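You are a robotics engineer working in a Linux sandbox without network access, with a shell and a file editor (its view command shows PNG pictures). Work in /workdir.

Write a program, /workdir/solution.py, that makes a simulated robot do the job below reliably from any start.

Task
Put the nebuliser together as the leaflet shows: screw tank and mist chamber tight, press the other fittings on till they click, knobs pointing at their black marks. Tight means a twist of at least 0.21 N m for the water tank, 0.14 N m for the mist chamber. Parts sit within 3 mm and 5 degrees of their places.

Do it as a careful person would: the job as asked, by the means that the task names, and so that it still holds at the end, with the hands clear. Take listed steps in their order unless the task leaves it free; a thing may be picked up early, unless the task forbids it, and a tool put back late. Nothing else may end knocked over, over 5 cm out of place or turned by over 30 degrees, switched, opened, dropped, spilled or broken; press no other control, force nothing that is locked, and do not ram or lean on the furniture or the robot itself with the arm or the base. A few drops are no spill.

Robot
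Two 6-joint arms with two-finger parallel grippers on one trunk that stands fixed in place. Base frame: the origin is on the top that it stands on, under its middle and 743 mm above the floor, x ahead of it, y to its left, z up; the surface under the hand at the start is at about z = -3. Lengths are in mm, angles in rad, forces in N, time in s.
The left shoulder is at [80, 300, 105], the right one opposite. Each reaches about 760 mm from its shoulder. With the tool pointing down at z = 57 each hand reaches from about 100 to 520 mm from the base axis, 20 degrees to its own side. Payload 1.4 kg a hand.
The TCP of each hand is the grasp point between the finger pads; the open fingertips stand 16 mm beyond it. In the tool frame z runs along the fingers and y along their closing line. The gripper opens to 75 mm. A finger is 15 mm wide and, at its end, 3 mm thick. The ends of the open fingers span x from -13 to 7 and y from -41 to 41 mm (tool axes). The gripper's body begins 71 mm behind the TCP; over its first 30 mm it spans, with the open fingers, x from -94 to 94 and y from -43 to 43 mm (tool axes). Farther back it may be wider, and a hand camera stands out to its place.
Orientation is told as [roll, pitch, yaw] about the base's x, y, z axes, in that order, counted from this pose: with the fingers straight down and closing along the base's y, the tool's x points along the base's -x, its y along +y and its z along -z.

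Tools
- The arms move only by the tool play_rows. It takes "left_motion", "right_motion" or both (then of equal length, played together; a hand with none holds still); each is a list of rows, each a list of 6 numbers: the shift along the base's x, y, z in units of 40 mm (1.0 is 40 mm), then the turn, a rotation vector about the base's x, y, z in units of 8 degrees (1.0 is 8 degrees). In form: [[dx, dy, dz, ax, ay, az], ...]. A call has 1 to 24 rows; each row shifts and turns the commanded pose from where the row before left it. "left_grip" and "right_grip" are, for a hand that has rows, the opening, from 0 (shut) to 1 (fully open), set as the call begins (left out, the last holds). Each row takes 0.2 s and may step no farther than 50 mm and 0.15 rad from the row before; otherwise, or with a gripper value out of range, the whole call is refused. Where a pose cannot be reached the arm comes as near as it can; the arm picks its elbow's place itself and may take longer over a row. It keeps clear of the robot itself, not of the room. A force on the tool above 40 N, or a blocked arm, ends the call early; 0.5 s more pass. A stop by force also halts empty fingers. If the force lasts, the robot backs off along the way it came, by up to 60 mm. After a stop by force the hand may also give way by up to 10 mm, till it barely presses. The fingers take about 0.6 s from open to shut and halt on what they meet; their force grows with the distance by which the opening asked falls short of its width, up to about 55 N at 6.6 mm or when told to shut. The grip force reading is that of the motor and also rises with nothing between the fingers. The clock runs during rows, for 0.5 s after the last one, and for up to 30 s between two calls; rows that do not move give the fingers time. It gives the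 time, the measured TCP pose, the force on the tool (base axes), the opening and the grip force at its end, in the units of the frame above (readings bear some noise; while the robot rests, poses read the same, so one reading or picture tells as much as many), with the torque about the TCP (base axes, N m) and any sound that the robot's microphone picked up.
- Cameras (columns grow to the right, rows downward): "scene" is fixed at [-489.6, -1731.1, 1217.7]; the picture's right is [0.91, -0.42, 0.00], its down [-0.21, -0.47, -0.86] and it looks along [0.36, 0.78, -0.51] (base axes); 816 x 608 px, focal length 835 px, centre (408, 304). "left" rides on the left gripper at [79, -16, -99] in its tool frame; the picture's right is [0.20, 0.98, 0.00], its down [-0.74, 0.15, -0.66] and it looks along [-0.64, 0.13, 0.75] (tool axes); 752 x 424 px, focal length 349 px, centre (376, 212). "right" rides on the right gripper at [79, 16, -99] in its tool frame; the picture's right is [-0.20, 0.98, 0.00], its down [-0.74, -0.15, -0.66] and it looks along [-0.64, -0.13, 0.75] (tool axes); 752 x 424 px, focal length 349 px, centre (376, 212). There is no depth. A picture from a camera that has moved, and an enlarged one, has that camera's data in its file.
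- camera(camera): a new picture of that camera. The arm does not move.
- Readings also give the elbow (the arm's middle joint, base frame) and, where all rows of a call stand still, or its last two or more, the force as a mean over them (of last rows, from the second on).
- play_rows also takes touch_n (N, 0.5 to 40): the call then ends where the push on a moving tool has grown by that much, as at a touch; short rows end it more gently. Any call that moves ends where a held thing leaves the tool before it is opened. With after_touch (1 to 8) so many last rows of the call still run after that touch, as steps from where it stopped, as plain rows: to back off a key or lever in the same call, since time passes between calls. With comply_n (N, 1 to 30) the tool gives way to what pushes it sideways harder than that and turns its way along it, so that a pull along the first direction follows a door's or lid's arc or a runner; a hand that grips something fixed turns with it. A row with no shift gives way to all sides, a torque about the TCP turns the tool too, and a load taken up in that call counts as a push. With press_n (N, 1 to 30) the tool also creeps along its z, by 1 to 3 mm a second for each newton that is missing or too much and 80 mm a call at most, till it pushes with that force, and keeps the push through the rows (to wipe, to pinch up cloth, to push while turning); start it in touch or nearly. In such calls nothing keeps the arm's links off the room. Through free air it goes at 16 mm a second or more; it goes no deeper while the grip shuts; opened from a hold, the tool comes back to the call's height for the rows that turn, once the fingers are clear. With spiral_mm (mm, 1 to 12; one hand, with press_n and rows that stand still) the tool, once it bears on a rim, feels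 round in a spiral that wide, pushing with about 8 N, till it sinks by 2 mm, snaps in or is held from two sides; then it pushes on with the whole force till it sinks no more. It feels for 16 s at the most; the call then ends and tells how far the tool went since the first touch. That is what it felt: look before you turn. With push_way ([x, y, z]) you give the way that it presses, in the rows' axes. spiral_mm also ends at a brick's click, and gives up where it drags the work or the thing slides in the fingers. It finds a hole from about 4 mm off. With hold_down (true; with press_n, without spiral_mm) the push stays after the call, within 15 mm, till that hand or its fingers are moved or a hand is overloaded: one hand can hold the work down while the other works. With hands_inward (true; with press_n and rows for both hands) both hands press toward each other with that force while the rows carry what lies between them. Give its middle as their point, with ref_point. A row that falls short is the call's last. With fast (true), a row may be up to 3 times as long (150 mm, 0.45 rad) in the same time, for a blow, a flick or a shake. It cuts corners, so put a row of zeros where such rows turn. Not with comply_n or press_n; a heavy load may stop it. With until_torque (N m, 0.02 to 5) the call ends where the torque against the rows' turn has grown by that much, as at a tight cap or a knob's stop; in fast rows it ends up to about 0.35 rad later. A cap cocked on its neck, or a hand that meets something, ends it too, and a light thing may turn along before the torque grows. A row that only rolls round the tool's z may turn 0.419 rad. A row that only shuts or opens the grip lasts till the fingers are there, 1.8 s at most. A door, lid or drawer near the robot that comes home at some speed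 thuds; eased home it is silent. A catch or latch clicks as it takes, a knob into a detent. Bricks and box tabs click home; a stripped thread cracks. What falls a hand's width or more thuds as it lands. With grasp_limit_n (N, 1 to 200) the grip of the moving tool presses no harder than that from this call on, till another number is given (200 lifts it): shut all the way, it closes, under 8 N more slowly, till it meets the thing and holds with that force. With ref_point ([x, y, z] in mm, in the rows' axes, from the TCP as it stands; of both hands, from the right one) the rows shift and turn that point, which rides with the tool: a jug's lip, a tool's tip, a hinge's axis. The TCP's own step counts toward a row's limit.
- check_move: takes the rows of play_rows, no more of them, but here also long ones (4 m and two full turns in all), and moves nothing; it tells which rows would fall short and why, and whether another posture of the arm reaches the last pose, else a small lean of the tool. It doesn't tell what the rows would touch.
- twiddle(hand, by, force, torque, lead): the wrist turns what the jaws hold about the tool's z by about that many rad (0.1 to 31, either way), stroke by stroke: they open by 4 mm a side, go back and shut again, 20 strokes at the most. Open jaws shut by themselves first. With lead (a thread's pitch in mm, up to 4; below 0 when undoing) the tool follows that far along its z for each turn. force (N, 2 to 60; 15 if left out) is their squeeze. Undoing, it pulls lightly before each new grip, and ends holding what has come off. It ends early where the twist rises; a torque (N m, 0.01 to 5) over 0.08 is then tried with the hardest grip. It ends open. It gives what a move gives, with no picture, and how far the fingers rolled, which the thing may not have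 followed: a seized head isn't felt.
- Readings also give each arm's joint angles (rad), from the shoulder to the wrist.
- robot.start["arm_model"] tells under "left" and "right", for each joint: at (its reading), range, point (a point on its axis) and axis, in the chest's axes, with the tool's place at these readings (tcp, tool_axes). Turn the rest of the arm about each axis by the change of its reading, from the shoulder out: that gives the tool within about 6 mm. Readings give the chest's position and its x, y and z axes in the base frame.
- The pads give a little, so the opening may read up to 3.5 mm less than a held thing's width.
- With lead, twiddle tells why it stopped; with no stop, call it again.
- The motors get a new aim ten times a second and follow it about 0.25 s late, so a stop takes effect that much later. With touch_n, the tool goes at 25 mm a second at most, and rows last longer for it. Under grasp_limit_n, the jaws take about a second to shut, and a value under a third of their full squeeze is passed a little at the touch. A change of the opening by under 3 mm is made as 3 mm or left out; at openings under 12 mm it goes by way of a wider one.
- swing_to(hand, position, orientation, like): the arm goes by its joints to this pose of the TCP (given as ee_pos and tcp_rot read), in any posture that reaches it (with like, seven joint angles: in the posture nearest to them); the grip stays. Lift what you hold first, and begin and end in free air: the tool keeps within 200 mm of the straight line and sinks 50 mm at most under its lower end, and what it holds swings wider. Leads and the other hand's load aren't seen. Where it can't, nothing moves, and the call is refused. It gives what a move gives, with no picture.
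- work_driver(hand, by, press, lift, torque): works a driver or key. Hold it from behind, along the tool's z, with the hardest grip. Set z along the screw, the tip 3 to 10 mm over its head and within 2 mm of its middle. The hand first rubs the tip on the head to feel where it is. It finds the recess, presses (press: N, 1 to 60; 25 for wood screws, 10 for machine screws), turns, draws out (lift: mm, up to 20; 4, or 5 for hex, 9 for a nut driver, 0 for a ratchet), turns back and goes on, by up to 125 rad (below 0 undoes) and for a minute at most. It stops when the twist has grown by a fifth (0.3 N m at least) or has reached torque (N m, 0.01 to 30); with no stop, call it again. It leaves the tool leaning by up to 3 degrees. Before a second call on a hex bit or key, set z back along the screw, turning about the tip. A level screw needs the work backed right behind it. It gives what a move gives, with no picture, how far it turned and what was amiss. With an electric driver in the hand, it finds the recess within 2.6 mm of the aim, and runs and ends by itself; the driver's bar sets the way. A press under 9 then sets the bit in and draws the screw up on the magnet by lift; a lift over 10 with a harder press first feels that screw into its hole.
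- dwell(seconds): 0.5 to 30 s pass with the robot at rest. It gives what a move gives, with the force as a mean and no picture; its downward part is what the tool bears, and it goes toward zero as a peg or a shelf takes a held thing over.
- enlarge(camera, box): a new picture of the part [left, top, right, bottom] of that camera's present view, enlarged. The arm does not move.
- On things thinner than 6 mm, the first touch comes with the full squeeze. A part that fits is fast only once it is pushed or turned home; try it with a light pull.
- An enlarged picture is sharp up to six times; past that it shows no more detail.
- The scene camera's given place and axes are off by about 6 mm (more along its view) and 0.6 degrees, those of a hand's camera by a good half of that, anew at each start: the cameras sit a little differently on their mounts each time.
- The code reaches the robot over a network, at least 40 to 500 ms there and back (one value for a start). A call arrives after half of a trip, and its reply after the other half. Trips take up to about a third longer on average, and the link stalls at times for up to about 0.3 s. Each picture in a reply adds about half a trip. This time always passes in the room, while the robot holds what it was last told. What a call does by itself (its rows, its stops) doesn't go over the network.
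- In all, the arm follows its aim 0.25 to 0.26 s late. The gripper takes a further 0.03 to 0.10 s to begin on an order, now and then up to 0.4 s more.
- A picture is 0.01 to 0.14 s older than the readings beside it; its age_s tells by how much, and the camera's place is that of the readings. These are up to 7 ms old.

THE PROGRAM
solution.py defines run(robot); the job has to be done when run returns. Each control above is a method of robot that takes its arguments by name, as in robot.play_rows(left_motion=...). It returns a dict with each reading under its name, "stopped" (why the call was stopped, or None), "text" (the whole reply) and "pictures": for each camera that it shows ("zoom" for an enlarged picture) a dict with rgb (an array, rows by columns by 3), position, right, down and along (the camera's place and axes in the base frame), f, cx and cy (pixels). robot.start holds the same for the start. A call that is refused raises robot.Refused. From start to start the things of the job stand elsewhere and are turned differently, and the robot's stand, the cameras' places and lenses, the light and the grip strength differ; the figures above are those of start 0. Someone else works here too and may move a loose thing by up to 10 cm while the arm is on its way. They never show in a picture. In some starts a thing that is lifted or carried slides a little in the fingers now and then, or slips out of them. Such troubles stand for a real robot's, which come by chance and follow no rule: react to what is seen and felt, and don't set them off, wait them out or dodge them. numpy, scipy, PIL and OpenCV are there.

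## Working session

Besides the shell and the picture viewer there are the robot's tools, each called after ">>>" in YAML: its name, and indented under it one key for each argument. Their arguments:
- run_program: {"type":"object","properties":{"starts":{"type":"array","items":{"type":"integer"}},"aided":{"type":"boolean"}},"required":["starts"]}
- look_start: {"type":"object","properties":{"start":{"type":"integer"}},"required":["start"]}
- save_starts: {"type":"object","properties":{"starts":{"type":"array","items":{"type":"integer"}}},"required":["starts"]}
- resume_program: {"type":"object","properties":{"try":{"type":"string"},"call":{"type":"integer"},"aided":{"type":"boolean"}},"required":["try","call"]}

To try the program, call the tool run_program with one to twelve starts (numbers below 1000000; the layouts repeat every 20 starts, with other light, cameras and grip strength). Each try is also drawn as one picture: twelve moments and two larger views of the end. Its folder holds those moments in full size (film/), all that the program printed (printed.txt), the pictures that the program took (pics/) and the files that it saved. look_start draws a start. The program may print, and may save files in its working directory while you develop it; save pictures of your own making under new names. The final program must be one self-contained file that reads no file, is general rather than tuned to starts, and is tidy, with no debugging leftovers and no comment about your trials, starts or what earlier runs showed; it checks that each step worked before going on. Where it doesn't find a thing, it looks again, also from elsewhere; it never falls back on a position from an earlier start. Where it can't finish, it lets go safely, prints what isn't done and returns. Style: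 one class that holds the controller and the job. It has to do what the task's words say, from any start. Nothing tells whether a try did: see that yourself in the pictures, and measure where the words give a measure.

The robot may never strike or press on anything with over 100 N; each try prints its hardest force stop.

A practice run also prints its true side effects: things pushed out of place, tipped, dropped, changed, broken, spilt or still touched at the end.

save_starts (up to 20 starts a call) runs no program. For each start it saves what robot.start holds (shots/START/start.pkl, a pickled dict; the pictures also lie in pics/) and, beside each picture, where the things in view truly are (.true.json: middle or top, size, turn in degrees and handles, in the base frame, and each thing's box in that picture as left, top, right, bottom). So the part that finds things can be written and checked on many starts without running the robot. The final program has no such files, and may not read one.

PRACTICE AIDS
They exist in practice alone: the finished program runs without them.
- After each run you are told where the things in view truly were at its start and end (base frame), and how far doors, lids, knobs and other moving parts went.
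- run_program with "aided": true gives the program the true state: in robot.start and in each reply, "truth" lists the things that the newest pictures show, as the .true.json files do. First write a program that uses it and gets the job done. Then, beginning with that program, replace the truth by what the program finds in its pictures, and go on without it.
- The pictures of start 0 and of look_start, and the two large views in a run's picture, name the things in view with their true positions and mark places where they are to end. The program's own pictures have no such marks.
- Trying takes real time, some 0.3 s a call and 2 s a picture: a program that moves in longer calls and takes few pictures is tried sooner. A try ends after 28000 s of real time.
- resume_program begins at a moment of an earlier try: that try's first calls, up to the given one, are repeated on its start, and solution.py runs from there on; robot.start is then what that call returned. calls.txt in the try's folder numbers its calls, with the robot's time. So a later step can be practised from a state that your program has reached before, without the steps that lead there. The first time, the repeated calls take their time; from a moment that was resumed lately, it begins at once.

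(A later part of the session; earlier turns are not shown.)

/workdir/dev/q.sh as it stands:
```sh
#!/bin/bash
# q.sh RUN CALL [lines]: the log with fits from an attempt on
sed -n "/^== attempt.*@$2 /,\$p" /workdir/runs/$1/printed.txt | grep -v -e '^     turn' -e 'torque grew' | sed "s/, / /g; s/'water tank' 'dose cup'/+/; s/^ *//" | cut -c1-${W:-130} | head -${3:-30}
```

>>> run_program:
  starts: [11,12,13,54,15,56,57,18,59,10]
  aided: true

```text
start 11: the program ran to its end; ended at 1583 s after 632 calls; force stops 0; side effects: none; picture: runs/034_start11/film.png
truly, at the start (base frame, mm): nebuliser unit middle [351.0, 107.0, 24.0], turned 68.0 degrees; dose cup middle [352.0, 365.0, 13.0], turned -101.0 degrees; mist baffle middle [419.0, 410.0, 21.0], turned -101.0 degrees; air filter middle [217.0, -161.0, 8.0], turned -100.0 degrees; water tank middle [485.0, 451.0, 15.0], turned -101.0 degrees; mist chamber middle [374.0, 477.0, 25.0], turned -101.0 degrees; pleated tube middle [465.0, 343.0, 16.0], turned -101.0 degrees; mouthpiece middle [350.0, -117.0, 10.0], turned -100.0 degrees; filter cover middle [239.0, -92.0, 10.0], turned -100.0 degrees; battery pack middle [336.0, -241.0, 19.0], turned -80.0 degrees; timer knob middle [192.0, -230.0, 3.0], turned -75.0 degrees; mist knob middle [263.0, -241.0, 3.0], turned -135.0 degrees; chamber tray middle [418.0, 406.0, -1.0], turned -101.0 degrees; controls tray middle [277.0, -172.0, -3.0], turned -100.0 degrees; nebuliser leaflet middle [579.0, 37.0, 124.0], turned -104.0 degrees
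truly, at the end (base frame, mm): nebuliser unit middle [351.0, 107.0, 24.0], turned 68.0 degrees; dose cup middle [328.0, 51.0, 72.0], turned -160.0 degrees; mist baffle middle [327.0, 51.0, 83.0], turned -168.0 degrees; water tank middle [328.0, 50.0, 59.0], turned -172.0 degrees; mist chamber middle [328.0, 50.0, 100.0], turned 55.0 degrees; pleated tube middle [328.0, 50.0, 138.0], turned -152.0 degrees; mouthpiece middle [337.0, 47.0, 162.0], turned 69.0 degrees; filter cover middle [329.0, 128.0, 54.0], turned -115.0 degrees; battery pack middle [352.0, 185.0, 63.0], turned 67.0 degrees; timer knob middle [385.0, 105.0, 48.0], turned 67.0 degrees; mist knob middle [408.0, 162.0, 48.0], turned 69.0 degrees; controls tray middle [278.0, -172.0, -3.0], turned -100.0 degrees; chamber tray middle [418.0, 406.0, -1.0], turned -101.0 degrees; nebuliser leaflet middle [579.0, 37.0, 124.0], turned -104.0 degrees

start 12: the program ran to its end; ended at 1585 s after 653 calls; force stops 0; side effects: none; picture: runs/034_start12/film.png
truly, at the start (base frame, mm): nebuliser unit middle [307.0, 53.0, 29.0], turned -20.0 degrees; dose cup middle [320.0, 289.0, 17.0], turned -99.0 degrees; mist baffle middle [392.0, 342.0, 26.0], turned -99.0 degrees; water tank middle [464.0, 389.0, 19.0], turned -99.0 degrees; mist chamber middle [340.0, 414.0, 31.0], turned -99.0 degrees; pleated tube middle [445.0, 270.0, 21.0], turned -99.0 degrees; mouthpiece middle [372.0, -154.0, 14.0], turned -99.0 degrees; filter cover middle [269.0, -132.0, 14.0], turned -99.0 degrees; battery pack middle [362.0, -269.0, 23.0], turned -79.0 degrees; timer knob middle [227.0, -263.0, 7.0], turned -74.0 degrees; mist knob middle [294.0, -271.0, 7.0], turned -134.0 degrees; chamber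 tray middle [392.0, 337.0, 2.0], turned -99.0 degrees; controls tray middle [306.0, -207.0, 0.0], turned -99.0 degrees; nebuliser leaflet middle [592.0, 41.0, 126.0], turned -97.0 degrees
truly, at the end (base frame, mm): nebuliser unit middle [307.0, 53.0, 29.0], turned -20.0 degrees; dose cup middle [244.0, 76.0, 83.0], turned -157.0 degrees; mist baffle middle [243.0, 76.0, 95.0], turned -159.0 degrees; water tank middle [243.0, 76.0, 68.0], turned -105.0 degrees; mist chamber middle [243.0, 76.0, 114.0], turned -17.0 degrees; pleated tube middle [243.0, 76.0, 155.0], turned -140.0 degrees; mouthpiece middle [240.0, 65.0, 182.0], turned -19.0 degrees; filter cover middle [329.0, 78.0, 63.0], turned -66.0 degrees; battery pack middle [393.0, 55.0, 73.0], turned -19.0 degrees; timer knob middle [306.0, 15.0, 56.0], turned -17.0 degrees; controls tray middle [308.0, -202.0, 0.0], turned -99.0 degrees; chamber tray middle [392.0, 337.0, 2.0], turned -99.0 degrees

start 13: the program ran to its end; ended at 1331 s after 621 calls; force stops 0; side effects: none; picture: runs/034_start13/film.png
truly, at the start (base frame, mm): nebuliser unit middle [330.0, 126.0, 27.0], turned 45.0 degrees; dose cup middle [327.0, 365.0, 17.0], turned -112.0 degrees; mist baffle middle [401.0, 396.0, 25.0], turned -112.0 degrees; air filter middle [234.0, -158.0, 12.0], turned -102.0 degrees; water tank middle [472.0, 422.0, 19.0], turned -112.0 degrees; mist chamber middle [370.0, 469.0, 29.0], turned -112.0 degrees; pleated tube middle [431.0, 322.0, 20.0], turned -112.0 degrees; mouthpiece middle [357.0, -120.0, 15.0], turned -102.0 degrees; filter cover middle [256.0, -95.0, 14.0], turned -102.0 degrees; battery pack middle [342.0, -233.0, 23.0], turned -82.0 degrees;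 timer knob middle [209.0, -221.0, 8.0], turned -77.0 degrees; mist knob middle [275.0, -232.0, 8.0], turned -137.0 degrees; chamber tray middle [399.0, 391.0, 3.0], turned -112.0 degrees; controls tray middle [289.0, -169.0, 2.0], turned -102.0 degrees; nebuliser leaflet middle [581.0, 56.0, 128.0], turned -101.0 degrees
truly, at the end (base frame, mm): nebuliser unit middle [330.0, 125.0, 27.0], turned 45.0 degrees; dose cup middle [287.0, 83.0, 76.0], turned -174.0 degrees; mist baffle middle [286.0, 83.0, 86.0], turned -166.0 degrees; water tank middle [287.0, 83.0, 63.0], turned -113.0 degrees; mist chamber middle [287.0, 83.0, 103.0], turned 85.0 degrees; pleated tube middle [287.0, 83.0, 140.0], turned -155.0 degrees; mouthpiece middle [294.0, 76.0, 164.0], turned 46.0 degrees; filter cover middle [318.0, 153.0, 58.0], turned -4.0 degrees; battery pack middle [361.0, 195.0, 66.0], turned 44.0 degrees; timer knob middle [360.0, 110.0, 52.0], turned 45.0 degrees; mist knob middle [403.0, 153.0, 52.0], turned 46.0 degrees; controls tray middle [289.0, -169.0, 2.0], turned -102.0 degrees; chamber tray middle [399.0, 391.0, 3.0], turned -112.0 degrees; nebuliser leaflet middle [581.0, 56.0, 128.0], turned -101.0 degrees

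start 54: the program ran to its end; ended at 1529 s after 718 calls; force stops 0; side effects: none; picture: runs/034_start54/film.png
truly, at the start (base frame, mm): nebuliser unit middle [271.0, 37.0, 30.0], turned 172.0 degrees; dose cup middle [206.0, 258.0, 19.0], turned -79.0 degrees; mist baffle middle [252.0, 328.0, 27.0], turned -79.0 degrees; air filter middle [294.0, -262.0, 14.0], turned -80.0 degrees; water tank middle [299.0, 393.0, 21.0], turned -79.0 degrees; mist chamber middle [182.0, 374.0, 32.0], turned -79.0 degrees; pleated tube middle [321.0, 282.0, 22.0], turned -79.0 degrees; mouthpiece middle [408.0, -172.0, 16.0], turned -80.0 degrees; filter cover middle [292.0, -187.0, 16.0], turned -80.0 degrees; battery pack middle [439.0, -297.0, 25.0], turned -60.0 degrees; timer knob middle [294.0, -338.0, 9.0], turned -55.0 degrees; mist knob middle [368.0, -323.0, 9.0], turned -115.0 degrees; controls tray middle [357.0, -251.0, 3.0], turned -80.0 degrees; chamber tray middle [253.0, 323.0, 4.0], turned -79.0 degrees; nebuliser leaflet middle [546.0, 61.0, 129.0], turned -80.0 degrees
truly, at the end (base frame, mm): nebuliser unit middle [273.0, 41.0, 30.0], turned 169.0 degrees; dose cup middle [335.0, 30.0, 80.0], turned -141.0 degrees; mist baffle middle [335.0, 30.0, 91.0], turned -163.0 degrees; mist chamber middle [334.0, 30.0, 109.0], turned -9.0 degrees; pleated tube middle [334.0, 30.0, 148.0], turned -122.0 degrees; mouthpiece middle [336.0, 40.0, 173.0], turned 169.0 degrees; battery pack middle [194.0, 26.0, 70.0], turned -11.0 degrees; timer knob middle [267.0, 76.0, 55.0], turned 169.0 degrees; mist knob middle [206.0, 88.0, 55.0], turned 170.0 degrees; chamber tray middle [253.0, 323.0, 4.0], turned -79.0 degrees; controls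 tray middle [357.0, -251.0, 3.0], turned -80.0 degrees; nebuliser leaflet middle [546.0, 61.0, 129.0], turned -80.0 degrees

start 15: the program ran to its end; ended at 1639 s after 754 calls; force stops 0; side effects: none; picture: runs/034_start15/film.png
truly, at the start (base frame, mm): nebuliser unit middle [298.0, 93.0, 26.0], turned 161.0 degrees; dose cup middle [345.0, 335.0, 15.0], turned -96.0 degrees; mist baffle middle [407.0, 384.0, 23.0], turned -96.0 degrees; air filter middle [216.0, -176.0, 11.0], turned -103.0 degrees; water tank middle [468.0, 429.0, 17.0], turned -96.0 degrees; mist chamber middle [358.0, 446.0, 27.0], turned -96.0 degrees; pleated tube middle [456.0, 323.0, 19.0], turned -96.0 degrees; mouthpiece middle [350.0, -138.0, 13.0], turned -103.0 degrees; filter cover middle [242.0, -109.0, 13.0], turned -103.0 degrees; battery pack middle [332.0, -260.0, 21.0], turned -83.0 degrees; mist knob middle [259.0, -257.0, 6.0], turned -138.0 degrees; chamber tray middle [406.0, 380.0, 1.0], turned -96.0 degrees; controls tray middle [276.0, -190.0, 0.0], turned -103.0 degrees; nebuliser leaflet middle [571.0, 25.0, 127.0], turned -103.0 degrees
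truly, at the end (base frame, mm): nebuliser unit middle [299.0, 96.0, 26.0], turned 159.0 degrees; dose cup middle [354.0, 75.0, 73.0], turned -140.0 degrees; mist baffle middle [355.0, 75.0, 83.0], turned -148.0 degrees; water tank middle [354.0, 75.0, 60.0], turned 148.0 degrees; mist chamber middle [354.0, 75.0, 100.0], turned 76.0 degrees; pleated tube middle [354.0, 75.0, 137.0], turned -133.0 degrees; mouthpiece middle [358.0, 84.0, 160.0], turned 159.0 degrees; filter cover middle [279.0, 74.0, 55.0], turned -48.0 degrees; battery pack middle [223.0, 95.0, 64.0], turned -20.0 degrees; timer knob middle [300.0, 129.0, 49.0], turned 159.0 degrees; mist knob middle [244.0, 150.0, 49.0], turned 159.0 degrees; controls tray middle [275.0, -189.0, 0.0], turned -103.0 degrees; chamber tray middle [406.0, 380.0, 1.0], turned -96.0 degrees

start 56: the program ran to its end; ended at 1458 s after 664 calls; force stops 0; side effects: none; picture: runs/034_start56/film.png
truly, at the start (base frame, mm): nebuliser unit middle [317.0, 2.0, 28.0], turned 169.0 degrees; dose cup middle [305.0, 222.0, 18.0], turned -99.0 degrees; mist baffle middle [371.0, 269.0, 25.0], turned -99.0 degrees; air filter middle [236.0, -286.0, 13.0], turned -96.0 degrees; water tank middle [437.0, 312.0, 20.0], turned -99.0 degrees; mist chamber middle [324.0, 336.0, 30.0], turned -99.0 degrees; pleated tube middle [419.0, 203.0, 21.0], turned -99.0 degrees; mouthpiece middle [366.0, -233.0, 15.0], turned -96.0 degrees; filter cover middle [255.0, -216.0, 15.0], turned -96.0 degrees; battery pack middle [361.0, -357.0, 24.0], turned -76.0 degrees; timer knob middle [216.0, -356.0, 8.0], turned -71.0 degrees; mist knob middle [288.0, -362.0, 8.0], turned -131.0 degrees; chamber tray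 middle [370.0, 265.0, 3.0], turned -99.0 degrees; controls tray middle [298.0, -293.0, 2.0], turned -96.0 degrees; nebuliser leaflet middle [575.0, -20.0, 128.0], turned -98.0 degrees
truly, at the end (base frame, mm): nebuliser unit middle [318.0, 4.0, 28.0], turned 167.0 degrees; dose cup middle [378.0, -10.0, 78.0], turned -143.0 degrees; mist baffle middle [378.0, -10.0, 88.0], turned -143.0 degrees; water tank middle [378.0, -10.0, 64.0], turned -109.0 degrees; mist chamber middle [378.0, -10.0, 106.0], turned 105.0 degrees; pleated tube middle [378.0, -10.0, 144.0], turned -126.0 degrees; mouthpiece middle [381.0, 0.0, 168.0], turned 167.0 degrees; filter cover middle [300.0, -21.0, 59.0], turned -78.0 degrees; battery pack middle [241.0, -7.0, 68.0], turned 168.0 degrees; timer knob middle [315.0, 39.0, 53.0], turned 167.0 degrees; mist knob middle [255.0, 53.0, 53.0], turned 167.0 degrees; controls tray middle [295.0, -292.0, 2.0], turned -97.0 degrees; chamber tray middle [370.0, 265.0, 3.0], turned -99.0 degrees

start 57: the program ran to its end; ended at 1543 s after 701 calls; force stops 0; side effects: none; picture: runs/034_start57/film.png
truly, at the start (base frame, mm): nebuliser unit middle [257.0, 3.0, 31.0], turned -167.0 degrees; dose cup middle [234.0, 207.0, 21.0], turned -78.0 degrees; mist baffle middle [277.0, 275.0, 28.0], turned -78.0 degrees; air filter middle [354.0, -285.0, 16.0], turned -73.0 degrees; water tank middle [321.0, 338.0, 23.0], turned -78.0 degrees; mist chamber middle [209.0, 319.0, 33.0], turned -78.0 degrees; pleated tube middle [345.0, 232.0, 24.0], turned -78.0 degrees; mouthpiece middle [446.0, -190.0, 18.0], turned -73.0 degrees; filter cover middle [343.0, -217.0, 18.0], turned -73.0 degrees; battery pack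 middle [488.0, -299.0, 26.0], turned -53.0 degrees; timer knob middle [363.0, -353.0, 11.0], turned -48.0 degrees; mist knob middle [427.0, -331.0, 11.0], turned -108.0 degrees; controls tray middle [410.0, -267.0, 5.0], turned -73.0 degrees; chamber tray middle [278.0, 271.0, 6.0], turned -78.0 degrees; nebuliser leaflet middle [542.0, 141.0, 131.0], turned -77.0 degrees
truly, at the end (base frame, mm): nebuliser unit middle [257.0, 8.0, 31.0], turned -172.0 degrees; dose cup middle [317.0, 17.0, 80.0], turned -126.0 degrees; mist baffle middle [317.0, 18.0, 90.0], turned -143.0 degrees; water tank middle [317.0, 17.0, 67.0], turned 172.0 degrees; mist chamber middle [317.0, 17.0, 108.0], turned -21.0 degrees; pleated tube middle [317.0, 17.0, 145.0], turned -114.0 degrees; mouthpiece middle [316.0, 27.0, 169.0], turned -172.0 degrees; filter cover middle [250.0, -22.0, 62.0], turned -57.0 degrees; battery pack middle [190.0, -31.0, 70.0], turned -171.0 degrees; timer knob middle [241.0, 38.0, 55.0], turned -175.0 degrees; chamber tray middle [278.0, 271.0, 6.0], turned -78.0 degrees; controls tray middle [410.0, -267.0, 5.0], turned -73.0 degrees; nebuliser leaflet middle [542.0, 141.0, 131.0], turned -77.0 degrees

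start 18: the program ran to its end; ended at 1511 s after 774 calls; force stops 0; side effects: none; picture: runs/034_start18/film.png
truly, at the start (base frame, mm): nebuliser unit middle [261.0, -18.0, 26.0], turned 38.0 degrees; dose cup middle [218.0, 240.0, 16.0], turned -76.0 degrees; mist baffle middle [260.0, 309.0, 23.0], turned -76.0 degrees; air filter middle [318.0, -264.0, 11.0], turned -78.0 degrees; water tank middle [303.0, 373.0, 17.0], turned -76.0 degrees; mist chamber middle [192.0, 351.0, 28.0], turned -76.0 degrees; pleated tube middle [329.0, 267.0, 19.0], turned -76.0 degrees; mouthpiece middle [420.0, -178.0, 13.0], turned -78.0 degrees; filter cover middle [314.0, -195.0, 13.0], turned -78.0 degrees; battery pack middle [452.0, -292.0, 21.0], turned -58.0 degrees; timer knob middle [321.0, -334.0, 6.0], turned -53.0 degrees; mist knob middle [387.0, -318.0, 6.0], turned -113.0 degrees; controls tray middle [376.0, -252.0, 0.0], turned -78.0 degrees; chamber tray middle [261.0, 304.0, 1.0], turned -76.0 degrees; nebuliser leaflet middle [548.0, 97.0, 126.0], turned -76.0 degrees
truly, at the end (base frame, mm): nebuliser unit middle [311.0, 49.0, 26.0], turned 39.0 degrees; dose cup middle [264.0, 12.0, 75.0], turned -168.0 degrees; mist baffle middle [264.0, 12.0, 85.0], turned 144.0 degrees; water tank middle [264.0, 11.0, 61.0], turned 170.0 degrees; mist chamber middle [264.0, 11.0, 102.0], turned -84.0 degrees; pleated tube middle [264.0, 11.0, 140.0], turned -133.0 degrees; mouthpiece middle [271.0, 3.0, 164.0], turned 40.0 degrees; filter cover middle [303.0, 78.0, 57.0], turned -48.0 degrees; battery pack middle [350.0, 116.0, 65.0], turned 38.0 degrees; timer knob middle [340.0, 31.0, 50.0], turned 39.0 degrees; mist knob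 middle [388.0, 69.0, 50.0], turned 40.0 degrees; chamber tray middle [261.0, 304.0, 1.0], turned -76.0 degrees; controls tray middle [376.0, -252.0, 0.0], turned -79.0 degrees; nebuliser leaflet middle [548.0, 97.0, 126.0], turned -76.0 degrees

start 59: the program ran to its end; ended at 1897 s after 910 calls; force stops 0; side effects: none; picture: runs/034_start59/film.png
truly, at the start (base frame, mm): nebuliser unit middle [277.0, -107.0, 24.0], turned 49.0 degrees; dose cup middle [214.0, 127.0, 14.0], turned -78.0 degrees; mist baffle middle [260.0, 197.0, 21.0], turned -78.0 degrees; air filter middle [326.0, -384.0, 9.0], turned -77.0 degrees; water tank middle [307.0, 262.0, 16.0], turned -78.0 degrees; mist chamber middle [190.0, 243.0, 26.0], turned -78.0 degrees; pleated tube middle [329.0, 151.0, 17.0], turned -78.0 degrees; mouthpiece middle [428.0, -295.0, 11.0], turned -77.0 degrees; filter cover middle [321.0, -314.0, 11.0], turned -77.0 degrees; battery pack middle [463.0, -409.0, 20.0], turned -57.0 degrees; timer knob middle [330.0, -455.0, 4.0], turned -52.0 degrees; mist knob middle [398.0, -437.0, 4.0], turned -112.0 degrees; controls tray middle [385.0, -371.0, -2.0], turned -77.0 degrees; chamber tray middle [261.0, 192.0, -1.0], turned -78.0 degrees; nebuliser leaflet middle [557.0, -50.0, 124.0], turned -77.0 degrees
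truly, at the end (base frame, mm): nebuliser unit middle [270.0, -105.0, 24.0], turned 44.0 degrees; dose cup middle [226.0, -148.0, 75.0], turned -130.0 degrees; mist baffle middle [226.0, -148.0, 86.0], turned -158.0 degrees; water tank middle [225.0, -149.0, 61.0], turned -145.0 degrees; mist chamber middle [225.0, -149.0, 104.0], turned 13.0 degrees; pleated tube middle [226.0, -149.0, 143.0], turned -64.0 degrees; mouthpiece middle [233.0, -157.0, 168.0], turned 45.0 degrees; filter cover middle [258.0, -75.0, 56.0], turned -18.0 degrees; battery pack middle [303.0, -31.0, 65.0], turned 44.0 degrees; timer knob middle [302.0, -120.0, 50.0], turned 47.0 degrees; mist knob middle [347.0, -76.0, 50.0], turned 47.0 degrees; chamber tray middle [272.0, 178.0, -1.0], turned -76.0 degrees; controls tray middle [384.0, -371.0, -2.0], turned -77.0 degrees

start 10: the program ran to its end; ended at 1366 s after 646 calls; force stops 0; side effects: none; picture: runs/034_start10/film.png
truly, at the start (base frame, mm): nebuliser unit middle [263.0, 63.0, 25.0], turned 34.0 degrees; dose cup middle [225.0, 268.0, 14.0], turned -88.0 degrees; mist baffle middle [285.0, 332.0, 22.0], turned -88.0 degrees; air filter middle [241.0, -225.0, 9.0], turned -88.0 degrees; water tank middle [344.0, 390.0, 16.0], turned -88.0 degrees; mist chamber middle [221.0, 391.0, 27.0], turned -88.0 degrees; pleated tube middle [348.0, 272.0, 17.0], turned -88.0 degrees; mouthpiece middle [362.0, -154.0, 11.0], turned -88.0 degrees; battery pack middle [375.0, -277.0, 20.0], turned -68.0 degrees; timer knob middle [231.0, -297.0, 3.0], turned -63.0 degrees; mist knob middle [303.0, -293.0, 3.0], turned -123.0 degrees; chamber tray middle [285.0, 327.0, -2.0], turned -88.0 degrees; controls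 tray middle [303.0, -223.0, -3.0], turned -88.0 degrees; nebuliser leaflet middle [534.0, 69.0, 123.0], turned -89.0 degrees
truly, at the end (base frame, mm): nebuliser unit middle [262.0, 63.0, 25.0], turned 34.0 degrees; dose cup middle [208.0, 26.0, 78.0], turned -179.0 degrees; mist baffle middle [207.0, 27.0, 89.0], turned 178.0 degrees; water tank middle [208.0, 26.0, 63.0], turned -148.0 degrees; mist chamber middle [208.0, 26.0, 108.0], turned -99.0 degrees; pleated tube middle [208.0, 26.0, 148.0], turned -151.0 degrees; mouthpiece middle [214.0, 17.0, 174.0], turned 35.0 degrees; battery pack middle [310.0, 132.0, 67.0], turned 34.0 degrees; timer knob middle [292.0, 41.0, 51.0], turned 34.0 degrees; mist knob middle [346.0, 78.0, 51.0], turned 34.0 degrees; chamber tray middle [285.0, 327.0, -2.0], turned -88.0 degrees; controls tray middle [303.0, -223.0, -3.0], turned -88.0 degrees; nebuliser leaflet middle [534.0, 69.0, 123.0], turned -89.0 degrees
```

```bash
cd /workdir; python dev/sum.py 34 | cut -c1-420; grep -h TIP runs/034_*/printed.txt
```

```text
034_start10 
    <@0 TIP left [2.0 5.4] [0.8 -0.5 11.4] size 1.03 1.026 gap [0.38]> 
    <@0 TIP right [1.3 4.8] [1.6 3.4 9.7] size 1.03 1.026 gap [0.35]> tank cup baffle chambe*2@203 filter[0.0 -1.7 0.2]t0 batt(0)*3@362 cover*2@438 timer(0) mistk(0) tube > mouthp(1) R2140 C91
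034_start11 
    <@0 TIP left [1.4 4.7] [-0.6 0.2 11.3] size 0.954 0.952 gap [0.43]> 
    <@0 TIP failed a place is out of reach> tank cup baffle chambe*2@194 filter > batt(-1) cover*2@383 timer(-1) > mistk(1) tube > mouthp(1) R2339 C98
034_start12 
    <@0 TIP left [1.5 4.8] [0.6 -2.1 12.5] size 1.057 1.052 gap [0.32]> 
    <@0 TIP right [1.0 4.4] [2.0 -0.3 9.5] size 1.057 1.052 gap [0.59]> tank cup baffle chambe*2@187 filter batt(1) cover*2@429 timer(3) mistk(1) tube mouthp(1) R2324 C89
034_start13 
    <@0 TIP left [1.5 4.9] [2.0 -2.0 10.2] size 0.943 0.939 gap [0.42]> 
    <@0 TIP failed a place is out of reach> tank cup baffle[-1.5 2.3 0.7]t0 chambe*2@184 filter > batt(-1) cover*2@381 timer(0) > mistk(1) tube > mouthp(1) R2036 C107
034_start15 
    <@0 TIP left [0.5 3.7] [-0.1 1.5 13.2] size 0.936 0.926 gap [0.69]> 
    <@0 TIP right [2.2 5.7] [2.3 5.0 12.5] size 0.936 0.926 gap [0.45]> tank cup baffle chambe*2@230 filter 
    <@371 battery pack: the battery pack isn't where it was> 
    <@379 battery pack: the battery pack isn't where it was> 
    <@387 battery pack: the battery pack isn't where it was> > batt(-179) cover*2@507 > timer(-0) mistk(-0) tube mouthp(-0) R2344 C120
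034_start18 
    <@0 TIP left [1.5 4.8] [0.9 -1.0 11.5] size 0.95 0.948 gap [0.29]> 
    <@0 TIP right [1.4 4.8] [5.0 5.5 6.8] size 0.95 0.948 gap [0.36]> tank cup baffle chambe*2@220 filter batt(-1)*5@415 cover*2@560 timer(-0) mistk(1) tube > mouthp(1) R2396 C120
034_start54 
    <@0 TIP left [1.8 5.1] [-0.5 -0.6 11.4] size 0.985 0.983 gap [0.32]> 
    <@0 TIP right [1.3 4.7] [0.9 2.6 10.3] size 0.986 0.983 gap [0.41]> tank cup baffle[2.1 -0.6 0.2]t0 chambe*2@229 filter > batt(-180) cover*2@463 > timer(0) mistk(1) tube > mouthp(0) R2194 C122
034_start56 
    <@0 TIP left [1.6 5.0] [0.3 -3.6 12.2] size 0.965 0.961 gap [0.3]> 
    <@0 TIP right [1.7 5.0] [2.0 1.8 11.1] size 0.965 0.961 gap [0.28]> tank cup baffle chambe*2@198 filter batt(1) cover*2@412 timer(-0) mistk(-0) tube > mouthp(-0) R2155 C110
034_start57 
    <@0 TIP left [1.7 5.0] [0.1 -2.0 12.8] size 0.952 0.948 gap [0.37]> 
    <@0 TIP right [1.8 5.3] [-0.4 -1.4 10.8] size 0.953 0.948 gap [0.29]> tank cup baffle[0.7 -1.7 0.1]t0 chambe*2@200 filter > batt(1) cover*2@417 timer(-3) mistk(-1) tube > mouthp(0) R2288 C111
034_start59 
    <@0 TIP left [1.5 4.9] [2.3 -5.2 6.1] size 0.987 0.983 gap [0.17]> 
    <@0 TIP right [1.7 5.0] [2.8 1.8 11.1] size 0.987 0.983 gap [0.46]> tank 
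    <@187 dose cup: the fingers missed the dose cup> cup baffle chambe*2@306 filter batt(0) cover*2@552 timer(3) mistk(3) 
    <@692 pleated tube: the pleated tube isn't where it was> 
    <@702 pleated tube: the fingers missed the pleated tube> tube[0.7 -1.1 1.8]t1 > mouthp(1) R2596 C118
TIP left [2.0, 5.4] [0.8, -0.5, 11.4] size 1.03 1.026 gap [0.38]
TIP right [1.3, 4.8] [1.6, 3.4, 9.7] size 1.03 1.026 gap [0.35]
TIP left [1.4, 4.7] [-0.6, 0.2, 11.3] size 0.954 0.952 gap [0.43]
TIP failed a place is out of reach
TIP left [1.5, 4.8] [0.6, -2.1, 12.5] size 1.057 1.052 gap [0.32]
TIP right [1.0, 4.4] [2.0, -0.3, 9.5] size 1.057 1.052 gap [0.59]
TIP left [1.5, 4.9] [2.0, -2.0, 10.2] size 0.943 0.939 gap [0.42]
TIP failed a place is out of reach
TIP left [0.5, 3.7] [-0.1, 1.5, 13.2] size 0.936 0.926 gap [0.69]
TIP right [2.2, 5.7] [2.3, 5.0, 12.5] size 0.936 0.926 gap [0.45]
TIP left [1.5, 4.8] [0.9, -1.0, 11.5] size 0.95 0.948 gap [0.29]
TIP right [1.4, 4.8] [5.0, 5.5, 6.8] size 0.95 0.948 gap [0.36]
TIP left [1.8, 5.1] [-0.5, -0.6, 11.4] size 0.985 0.983 gap [0.32]
TIP right [1.3, 4.7] [0.9, 2.6, 10.3] size 0.986 0.983 gap [0.41]
TIP left [1.6, 5.0] [0.3, -3.6, 12.2] size 0.965 0.961 gap [0.3]
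TIP right [1.7, 5.0] [2.0, 1.8, 11.1] size 0.965 0.961 gap [0.28]
TIP left [1.7, 5.0] [0.1, -2.0, 12.8] size 0.952 0.948 gap [0.37]
TIP right [1.8, 5.3] [-0.4, -1.4, 10.8] size 0.953 0.948 gap [0.29]
TIP left [1.5, 4.9] [2.3, -5.2, 6.1] size 0.987 0.983 gap [0.17]
TIP right [1.7, 5.0] [2.8, 1.8, 11.1] size 0.987 0.983 gap [0.46]
```

```bash
cd /workdir && for s in 54 15; do echo "-- $s"; grep -e 'battery' -e FALSE runs/034_start$s/printed.txt | grep -v "'unit'" | sed 's/^ *//; s/battery pack/b/' | cut -c1-110 | awk '/found b|FALSE/{f=1} f' | head -48 | tr '\n' ';' ; echo; done
```

```text
-- 54
found b #42 [3.0, 1.0, -2.0] -0.1;== attempt b @395 t=866.2;fit #397 right ['b'] q 0.65 s 3.7;fit #397 right ['b'] q 0.65 s 2.8;fit #397 right ['b'] q 0.64 s 1.0;fit #397 right ['b'] q 0.64 s 0.9;plan b right cost 4.01 tilt 15.0 w 25.6 relay 2.1 s;fit #399 right ['b'] q 0.50 s 3.7;fit #399 right ['b'] q 0.59 s 4.3;fit #411 right ['b'] q 0.62 s 1.1;fit #411 right ['b'] q 0.60 s 0.7;fit #414 right ['b'] q 0.57 s 1.1;fit #414 right ['b'] q 0.61 s 0.1;END b False off seat [-298.3, 276.2, -45.9] yaw -108.0 tilt 0 unit [273.0, 41.0] 169.0 | seen [-302.5, 271.7, ;== attempt b @418 t=918.5;fit #420 right ['b'] q 0.62 s 2.7;fit #420 right ['b'] q 0.62 s 2.1;fit #420 right ['b'] q 0.68 s 0.3;fit #420 right ['b'] q 0.68 s 0.2;plan b right cost 0.98 tilt 15.0 w 25.6  0.1 s;fit #422 right ['b'] q 0.46 s 4.2;fit #422 right ['b'] q 0.53 s 3.6;fit #436 right ['b'] q 0.61 s 3.3;fit #436 right ['b'] q 0.61 s 1.0;fit #438 right ['b'] q 0.54 s 0.5;fit #438 right ['b'] q 0.56 s 0.2;fit #447 right ['b'] q 0.50 s 0.4;fit #447 right ['b'] q 0.50 s 0.3;fit #456 right ['b'] q 0.51 s 0.4;fit #456 right ['b'] q 0.51 s 0.3;ALIGN b err [1.8, -0.6, -1.3, 0.2, 1, -180.0] off seat [2.2, -0.3, 23.3] yaw -180.0 tilt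 1;END b True off seat [0.0, 0.3, -0.1] yaw -180.0 tilt 0 unit [273.0, 41.0] 169.0 | seen [0.0, 0.0, 0.0] [0.0, 0;
-- 15
found b #24 [8.0, -6.0, -2.0] 0.9;== attempt b @371 t=832.9;fit #373 right ['b'] q 0.54 s 4.9;fit #373 right ['b'] q 0.54 s 1.6;fit #373 right ['b'] q 0.55 s 1.1;fit #373 right ['b'] q 0.55 s 1.1;plan b right cost 2.32 tilt 10.0 w 24.3  0.1 s;fit #375 right ['b'] q 0.38 s 5.8;fit #375 right ['b'] q 0.43 s 2.1;b: the battery pack isn't where it was;== attempt b @379 t=850.9;fit #381 right ['b'] q 0.54 s 2.0;fit #381 right ['b'] q 0.53 s 0.5;fit #381 right ['b'] q 0.54 s 0.5;fit #381 right ['b'] q 0.54 s 0.5;plan b right cost 4.68 tilt 15.0 w 24.2 relay 2.1 s;fit #383 right ['b'] q 0.42 s 3.0;fit #383 right ['b'] q 0.43 s 2.4;b: the battery pack isn't where it was;== attempt b @387 t=868.1;fit #389 right ['b'] q 0.55 s 1.2;fit #389 right ['b'] q 0.55 s 0.2;fit #389 right ['b'] q 0.55 s 0.1;fit #389 right ['b'] q 0.55 s 0.2;plan b right cost 6.11 tilt 15.0 w 24.2  2.6 s;fit #391 right ['b'] q 0.41 s 3.9;fit #391 right ['b'] q 0.42 s 0.9;b: the battery pack isn't where it was;== attempt b @395 t=885.5;fit #397 right ['b'] q 0.55 s 1.1;fit #397 right ['b'] q 0.55 s 0.3;fit #397 right ['b'] q 0.55 s 0.3;fit #397 right ['b'] q 0.55 s 0.4;plan b right cost 7.99 tilt 10.0 w 46.6 relay 2.2 s;fit #399 right ['b'] q 0.50 s 1.5;fit #399 right ['b'] q 0.51 s 0.6;fit #413 right ['b'] q 0.66 s 1.2;fit #413 right ['b'] q 0.63 s 0.5;fit #416 right ['b'] q 0.67 s 0.7;fit #416 right ['b'] q 0.66 s 0.1;END b False off seat [-89.0, 290.0, -46.2] yaw 52.0 tilt 0 unit [299.0, 96.0] 159.0 | seen [-88.6, 257.5, -42.;== attempt b @425 t=952.4;fit #428 right ['b'] q 0.56 s 3.1;fit #428 right ['b'] q 0.56 s 2.3;fit #430 right ['b'] q 0.49 s 1.3;fit #430 right ['b'] q 0.54 s 1.7;fit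 #430 right ['b'] q 0.62 s 0.6;fit #430 right ['b'] q 0.62 s 0.7;
```

```bash
cd /workdir/dev && export OMP_NUM_THREADS=1 OPENBLAS_NUM_THREADS=1; K=0.6 python see.py 34.54 397 399 420 34.15 373 375 430
```

```text
397 battery pack [0.65, 2.83]; 399 battery pack [0.59, 4.3]; 420 battery pack [0.68, 0.29]; 373 battery pack [0.55, 1.13]; 375 battery pack [0.43, 2.13]; 430 battery pack [0.62, 0.71]; drawn
```

View /workdir/pics/a.png

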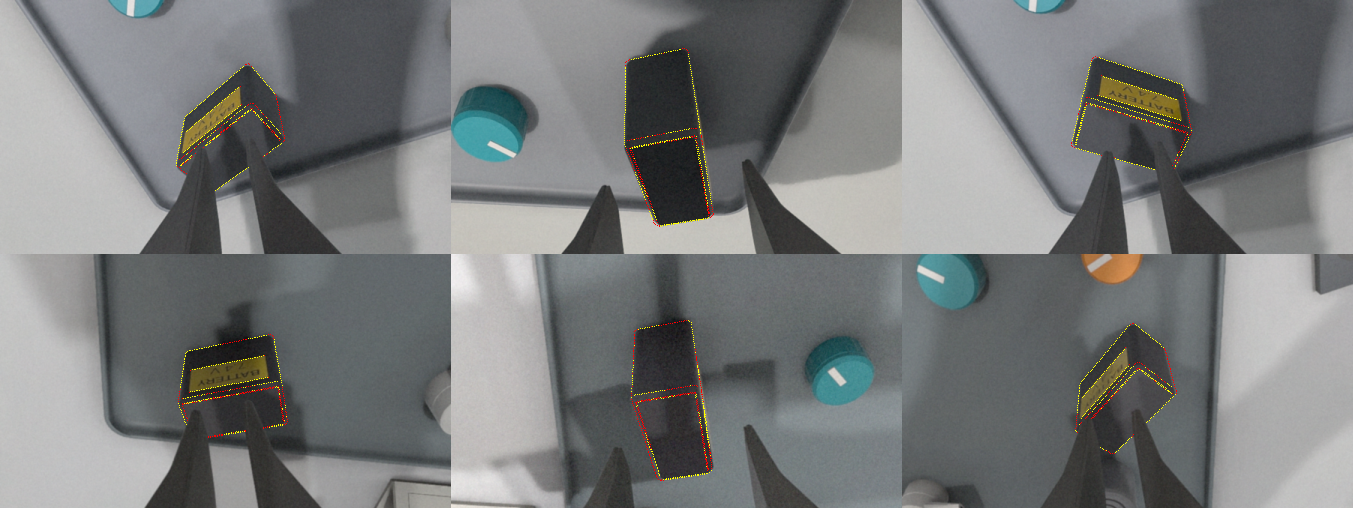

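```bash
cd /workdir; for s in 57 59 54; do grep END runs/034_start$s/printed.txt | sed 's/.*END \(.*\) \(True\|False\).* unit \(.*\) |.*/\1 \3/' | tr '\n' ';'; echo; done; sed -n '/^== attempt water/,/END water/p' runs/034_start57/printed.txt | grep -e turn -e '#.*stop' | tail -14 | cut -c1-120;  sed -n '/^== attempt mist ch/,/END mist ch/p' runs/034_start57/printed.txt | grep -e turn -e '#.*stop' | tail -12 | cut -c1-120
```

```text
water tank [257.0, 7.0] -171.0;dose cup [257.0, 7.0] -171.0;mist baffle [257.0, 7.0] -171.0;mist chamber [257.0, 8.0] -172.0;air filter [257.0, 8.0] -172.0;battery pack [257.0, 8.0] -172.0;battery pack [257.0, 8.0] -172.0;filter cover [257.0, 8.0] -172.0;timer knob [257.0, 8.0] -172.0;mist knob [257.0, 8.0] -172.0;pleated tube [257.0, 8.0] -172.0;mouthpiece [257.0, 8.0] -172.0;mouthpiece [257.0, 8.0] -172.0;
water tank [276.0, -107.0] 49.0;dose cup [276.0, -107.0] 49.0;mist baffle [276.0, -107.0] 49.0;mist chamber [270.0, -105.0] 44.0;air filter [270.0, -105.0] 44.0;battery pack [270.0, -105.0] 44.0;filter cover [270.0, -105.0] 44.0;timer knob [270.0, -105.0] 44.0;mist knob [270.0, -105.0] 44.0;pleated tube [270.0, -105.0] 44.0;mouthpiece [270.0, -105.0] 44.0;mouthpiece [270.0, -105.0] 44.0;
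water tank [273.0, 40.0] 170.0;dose cup [273.0, 40.0] 170.0;mist baffle [273.0, 40.0] 170.0;mist chamber [273.0, 41.0] 169.0;air filter [273.0, 41.0] 169.0;battery pack [273.0, 41.0] 169.0;battery pack [273.0, 41.0] 169.0;filter cover [273.0, 41.0] 169.0;timer knob [273.0, 41.0] 169.0;timer knob [273.0, 41.0] 169.0;mist knob [273.0, 41.0] 169.0;pleated tube [273.0, 41.0] 169.0;mouthpiece [273.0, 41.0] 169.0;mouthpiece [273.0, 41.0] 169.0;
   #119 stopped in row 23 (left hand): the torque grew by the amount asked; the commanded pose is now the measured one [
     turn 0.586 True 285.0 [0.7, -3.0, 1.5] F [-0.2, 0.3, -0.1] Tz -0.04 w 51.6
     turn 0.073 False 289.0 [2.2, -2.2, 0.9] F [-1.0, 2.2, 4.2] Tz 0.09 w 51.6
     turn 0.606 True 324.0 [1.8, -3.2, 0.8] F [3.3, -3.6, 5.8] Tz 0.08 w 51.6
   #123 stopped in row 4 (left hand): the torque grew by the amount asked; the commanded pose is now the measured one ['
     turn 0.037 True 326.0 [1.2, -3.3, 1.0] F [-0.7, -0.2, -0.6] Tz -0.05 w 51.6
     turn 0.068 False 330.0 [1.2, -3.4, 0.6] F [2.1, -3.2, 4.3] Tz 0.1 w 51.6
     turn 0.612 True 365.0 [-0.8, -3.8, -0.2] F [-5.3, 3.5, 3.1] Tz 0.07 w 51.6
   #127 stopped in row 4 (left hand): the torque grew by the amount asked; the commanded pose is now the measured one ['
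     turn 0.003 True 366.0 [-1.3, -3.5, 0.5] F [-1.5, -0.5, 1.2] Tz -0.03 w 51.6
     turn 0.074 False 371.0 [-1.0, -4.0, -0.0] F [-4.2, 4.1, 3.0] Tz 0.09 w 51.6
     turn 0.071 False 375.0 [2.0, 1.1, 1.1] F [4.7, -5.9, 5.5] Tz 0.07 w 51.6
     turn 0.520 True 404.0 [3.5, 1.2, 0.5] F [1.2, -4.8, 5.4] Tz 1.02 w 51.3
     turn 0.008 False 405.0 [3.4, 1.2, 0.1] F [-1.3, 0.3, 5.4] Tz 0.74 w 51.3
     turn 0.075 False 394.0 [0.9, 0.6, -0.3] F [4.0, -5.5, 6.7] Tz 0.03 w 55.1
     turn 0.616 True 430.0 [0.9, -0.4, -0.7] F [3.5, -4.7, 6.9] Tz 0.1 w 55.1
     turn 0.613 True 465.0 [0.7, -1.8, -1.0] F [2.1, -3.2, 4.5] Tz 0.11 w 55.1
     turn 0.615 True 500.0 [0.7, -2.4, -1.4] F [0.8, -3.9, 3.0] Tz 0.09 w 55.1
     turn 0.619 True 536.0 [-0.4, -2.3, -2.1] F [-5.7, 3.1, 0.7] Tz 0.11 w 55.1
     turn 0.345 True 555.0 [-1.0, -2.0, -2.3] F [-5.3, 2.2, 2.7] Tz 0.28 w 55.1
     turn 0.057 False 559.0 [0.4, -0.2, -0.1] F [-1.5, 1.7, 5.6] Tz 0.28 w 54.5
     turn 0.058 False 562.0 [-0.0, -0.8, -0.0] F [-1.8, -1.5, 5.0] Tz 0.32 w 54.5
     turn 0.049 False 565.0 [-0.1, -0.7, -0.0] F [-1.9, 0.5, 2.6] Tz 0.34 w 54.5
     turn 0.054 False 568.0 [-0.1, -0.5, -0.0] F [-1.0, 0.3, 4.2] Tz 0.36 w 54.5
     turn 0.031 False 570.0 [0.1, -0.5, -0.0] F [-2.2, 1.7, 2.8] Tz 0.69 w 54.5
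     turn 0.004 False 571.0 [0.0, -0.4, -0.0] F [-5.1, 3.1, 1.1] Tz 0.84 w 54.5
```

```bash
cd /workdir && bash dev/q.sh 034_start18 415 200 | grep -v '^fit' | head -32; bash dev/q.sh 034_start59 187 14; bash dev/q.sh 034_start59 692 70 | grep -v "'unit'"
```

```text
== attempt battery pack @415 t=873.3
plan battery pack right cost 0.61 tilt 25.0 w 24.7  0.1 s
ALIGN battery pack err [1.7 0.9 -1.4 0.1 0 0.1] off seat [-2.0 1.0 21.2] yaw -0.0 tilt 0
down 2.0 [-2.2 -0.3 15.1] F [4.7 6.6 6.5] Tz -0.01 w 24.2
in 5.0 [-11.8 -2.0 14.0] F [-2.7 -6.6 1.5] Tz 0.03 w 24.2
in 9.0 [-12.4 -2.4 13.4] F [1.7 1.8 10.4] Tz -0.02 w 24.2
ALIGN battery pack err [2.3 1.4 -0.9 0.2 1 0.8] off seat [-2.7 0.2 21.2] yaw -1.0 tilt 1
down 2.0 [-2.3 0.4 14.8] F [2.9 6.6 4.1] Tz -0.06 w 24.2
in 5.0 [-9.6 -2.8 13.5] F [-1.3 -2.5 4.3] Tz 0.02 w 24.2
in 9.0 [-11.8 -2.0 12.9] F [-4.2 -5.5 4.5] Tz -0.01 w 24.2
ALIGN battery pack err [1.5 1.6 -0.9 0.2 1 1.0] off seat [-2.8 1.7 23.3] yaw -1.0 tilt 1
down 2.0 [-4.0 0.5 15.3] F [-0.4 -0.9 2.2] Tz -0.04 w 24.2
in 5.0 [-8.1 1.7 14.3] F [0.3 -0.7 4.5] Tz 0.0 w 24.2
in 9.0 [-8.5 1.2 13.4] F [2.4 2.8 10.8] Tz -0.02 w 24.2
ALIGN battery pack err [2.4 1.6 -1.4 0.2 1 0.4] off seat [-2.5 -1.3 20.2] yaw -0.0 tilt 1
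down 2.0 [-1.7 -1.4 14.9] F [3.4 6.6 4.3] Tz 0.06 w 24.2
in 5.0 [-5.8 -2.7 13.9] F [-0.3 -1.3 3.3] Tz 0.04 w 24.2
in 9.0 [-6.6 -1.8 13.0] F [2.4 2.2 10.9] Tz 0.02 w 24.2
ALIGN battery pack err [2.0 1.5 -0.6 0.3 1 1.0] off seat [-0.4 -0.3 22.3] yaw -1.0 tilt 1
down 2.0 [-1.8 -1.5 14.9] F [4.5 5.9 4.1] Tz -0.02 w 24.2
in 5.0 [1.8 -1.1 9.4] F [1.6 1.9 1.9] Tz 0.0 w 24.2
press 8.0 [1.2 -0.4 2.2] F [-0.4 -2.5 3.2] Tz -0.02 w 24.2
press 14.0 [-1.3 0.3 -3.6] F [0.2 -0.9 10.3] Tz 0.05 w 24.2
#557 None ['heard: snap']
press 19.0 [-2.4 1.5 -6.8] F [-0.1 1.1 17.3] Tz 0.01 w 24.2
END battery pack True off seat [-0.4 -0.3 0.1] yaw -1.0 tilt 0 unit [312.0 49.0] 39.0 | seen [0.0 0.0 0.0] [0.0 0.0 0.0]
== attempt filter cover @560 t=1100.6
plan filter cover right cost 0.24 tilt 15.0 w 41.8  0.3 s
ALIGN filter cover err [0.5 -0.1 0.9 0.3 1] off seat [-0.3 1.2 31.2] yaw -87.0 tilt 1
ALIGN filter cover err [-0.1 -0.6 0.0 0.1 0] off seat [0.5 0.6 15.4] yaw -87.0 tilt 0
down 2.0 [-0.6 -0.4 2.6] F [3.1 5.3 2.4] Tz 0.07 w 40.5
press 8.0 [-1.6 0.1 -0.0] F [-0.9 -3.1 4.5] Tz -0.01 w 40.5
== attempt dose cup @187 t=415.9
fit #189 left ['dose cup'] q 0.67 s 0.9
fit #189 left ['dose cup'] q 0.66 s 0.3
plan dose cup right cost 0.33 tilt 20.0 w 43.9  0.2 s
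fit #192 right ['dose cup'] q 0.65 s 1.6
fit #192 right ['dose cup'] q 0.65 s 1.3
dose cup: the fingers missed the dose cup
fit #228 right ['unit' 'water tank'] q 0.74 s 1.3
fit #228 right ['unit' 'water tank'] q 0.74 s 0.6
== attempt dose cup @228 t=503.6
fit #231 left ['dose cup'] q 0.00 s 8.1
fit #231 left ['dose cup'] q 0.68 s 1.3
plan dose cup left cost 0.75 tilt 25.0 w 43.8  0.2 s
fit #233 left ['dose cup'] q 0.67 s 0.9
== attempt pleated tube @692 t=1465.2
fit #695 left ['pleated tube'] q 0.61 s 1.0
fit #695 left ['pleated tube'] q 0.62 s 0.8
plan pleated tube right cost 0.64 tilt 25.0 w 28.9  0.1 s
fit #698 right ['pleated tube'] q 0.42 s 0.8
fit #698 right ['pleated tube'] q 0.42 s 0.2
pleated tube: the pleated tube isn't where it was
== attempt pleated tube @702 t=1488.5
fit #705 left ['pleated tube'] q 0.62 s 0.7
fit #705 left ['pleated tube'] q 0.62 s 0.4
plan pleated tube left cost 0.81 tilt 30.0 w 28.9  0.1 s
fit #707 left ['pleated tube'] q 0.52 s 0.6
fit #707 left ['pleated tube'] q 0.53 s 0.4
pleated tube: the fingers missed the pleated tube
== attempt pleated tube @742 t=1567.0
fit #745 left ['pleated tube'] q 0.65 s 0.9
fit #745 left ['pleated tube'] q 0.66 s 0.7
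plan pleated tube left cost 1.25 tilt 30.0 w 28.9  0.1 s
fit #747 left ['pleated tube'] q 0.57 s 0.7
fit #747 left ['pleated tube'] q 0.57 s 0.3
fit #759 left ['pleated tube'] q 0.70 s 0.5
fit #759 left ['pleated tube'] q 0.70 s 0.2
fit #762 left ['pleated tube'] q 0.64 s 0.4
fit #762 left ['pleated tube'] q 0.66 s 0.2
fit #771 left ['pleated tube'] q 0.65 s 0.6
fit #771 left ['pleated tube'] q 0.66 s 0.1
fit #780 left ['pleated tube'] q 0.67 s 0.6
fit #780 left ['pleated tube'] q 0.68 s 0.1
fit #789 left ['pleated tube'] q 0.69 s 0.6
fit #789 left ['pleated tube'] q 0.68 s 0.1
fit #798 left ['pleated tube'] q 0.67 s 0.7
fit #798 left ['pleated tube'] q 0.67 s 0.2
ALIGN pleated tube err [-0.1 -1.2 -0.8 0.2 1] off seat [1.4 1.1 18.1] yaw -109.0 tilt 1
down 2.0 [0.3 -0.5 8.5] F [1.4 -7.0 5.3] Tz 0.01 w 25.5
press 8.0 [-1.5 0.9 3.9] F [-0.8 3.0 5.5] Tz -0.05 w 25.5
#809 None ['heard: snap']
press 14.0 [-0.4 2.1 -2.5] F [0.3 -1.0 14.2] Tz -0.01 w 25.5
END pleated tube True off seat [0.7 -1.1 1.8] yaw -109.0 tilt 1 unit [270.0 -105.0] 44.0 | seen [0.0 0.0 0.0] [0.0 0.0 0.0]
== attempt mouthpiece @812 t=1697.3
fit #815 right ['mouthpiece'] q 0.69 s 2.2
fit #815 right ['mouthpiece'] q 0.69 s 0.8
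plan mouthpiece right cost 5.54 tilt 20.0 w 28.9 relay 3.1 s
fit #817 right ['mouthpiece'] q 0.76 s 1.0
fit #817 right ['mouthpiece'] q 0.76 s 1.0
fit #829 right ['mouthpiece'] q 0.72 s 0.9
fit #829 right ['mouthpiece'] q 0.72 s 0.4
fit #833 right ['mouthpiece'] q 0.73 s 0.7
fit #833 right ['mouthpiece'] q 0.74 s 0.1
END mouthpiece False off seat [190.2 214.1 -159.4] yaw -44.0 tilt 0 unit [270.0 -105.0] 44.0 | seen [185.8 207.4 -154.7] [0.0 0.0 
== attempt mouthpiece @837 t=1749.0
fit #840 left ['mouthpiece'] q 0.72 s 1.4
fit #840 left ['mouthpiece'] q 0.75 s 1.2
plan mouthpiece left cost 1.57 tilt 35.0 w 28.9  0.1 s
fit #842 left ['mouthpiece'] q 0.74 s 2.5
fit #842 left ['mouthpiece'] q 0.74 s 1.9
fit #862 left ['mouthpiece'] q 0.28 s 4.4
fit #862 left ['mouthpiece'] q 0.74 s 6.6
fit #865 left ['mouthpiece'] q 0.61 s 0.4
fit #865 left ['mouthpiece'] q 0.63 s 0.2
```

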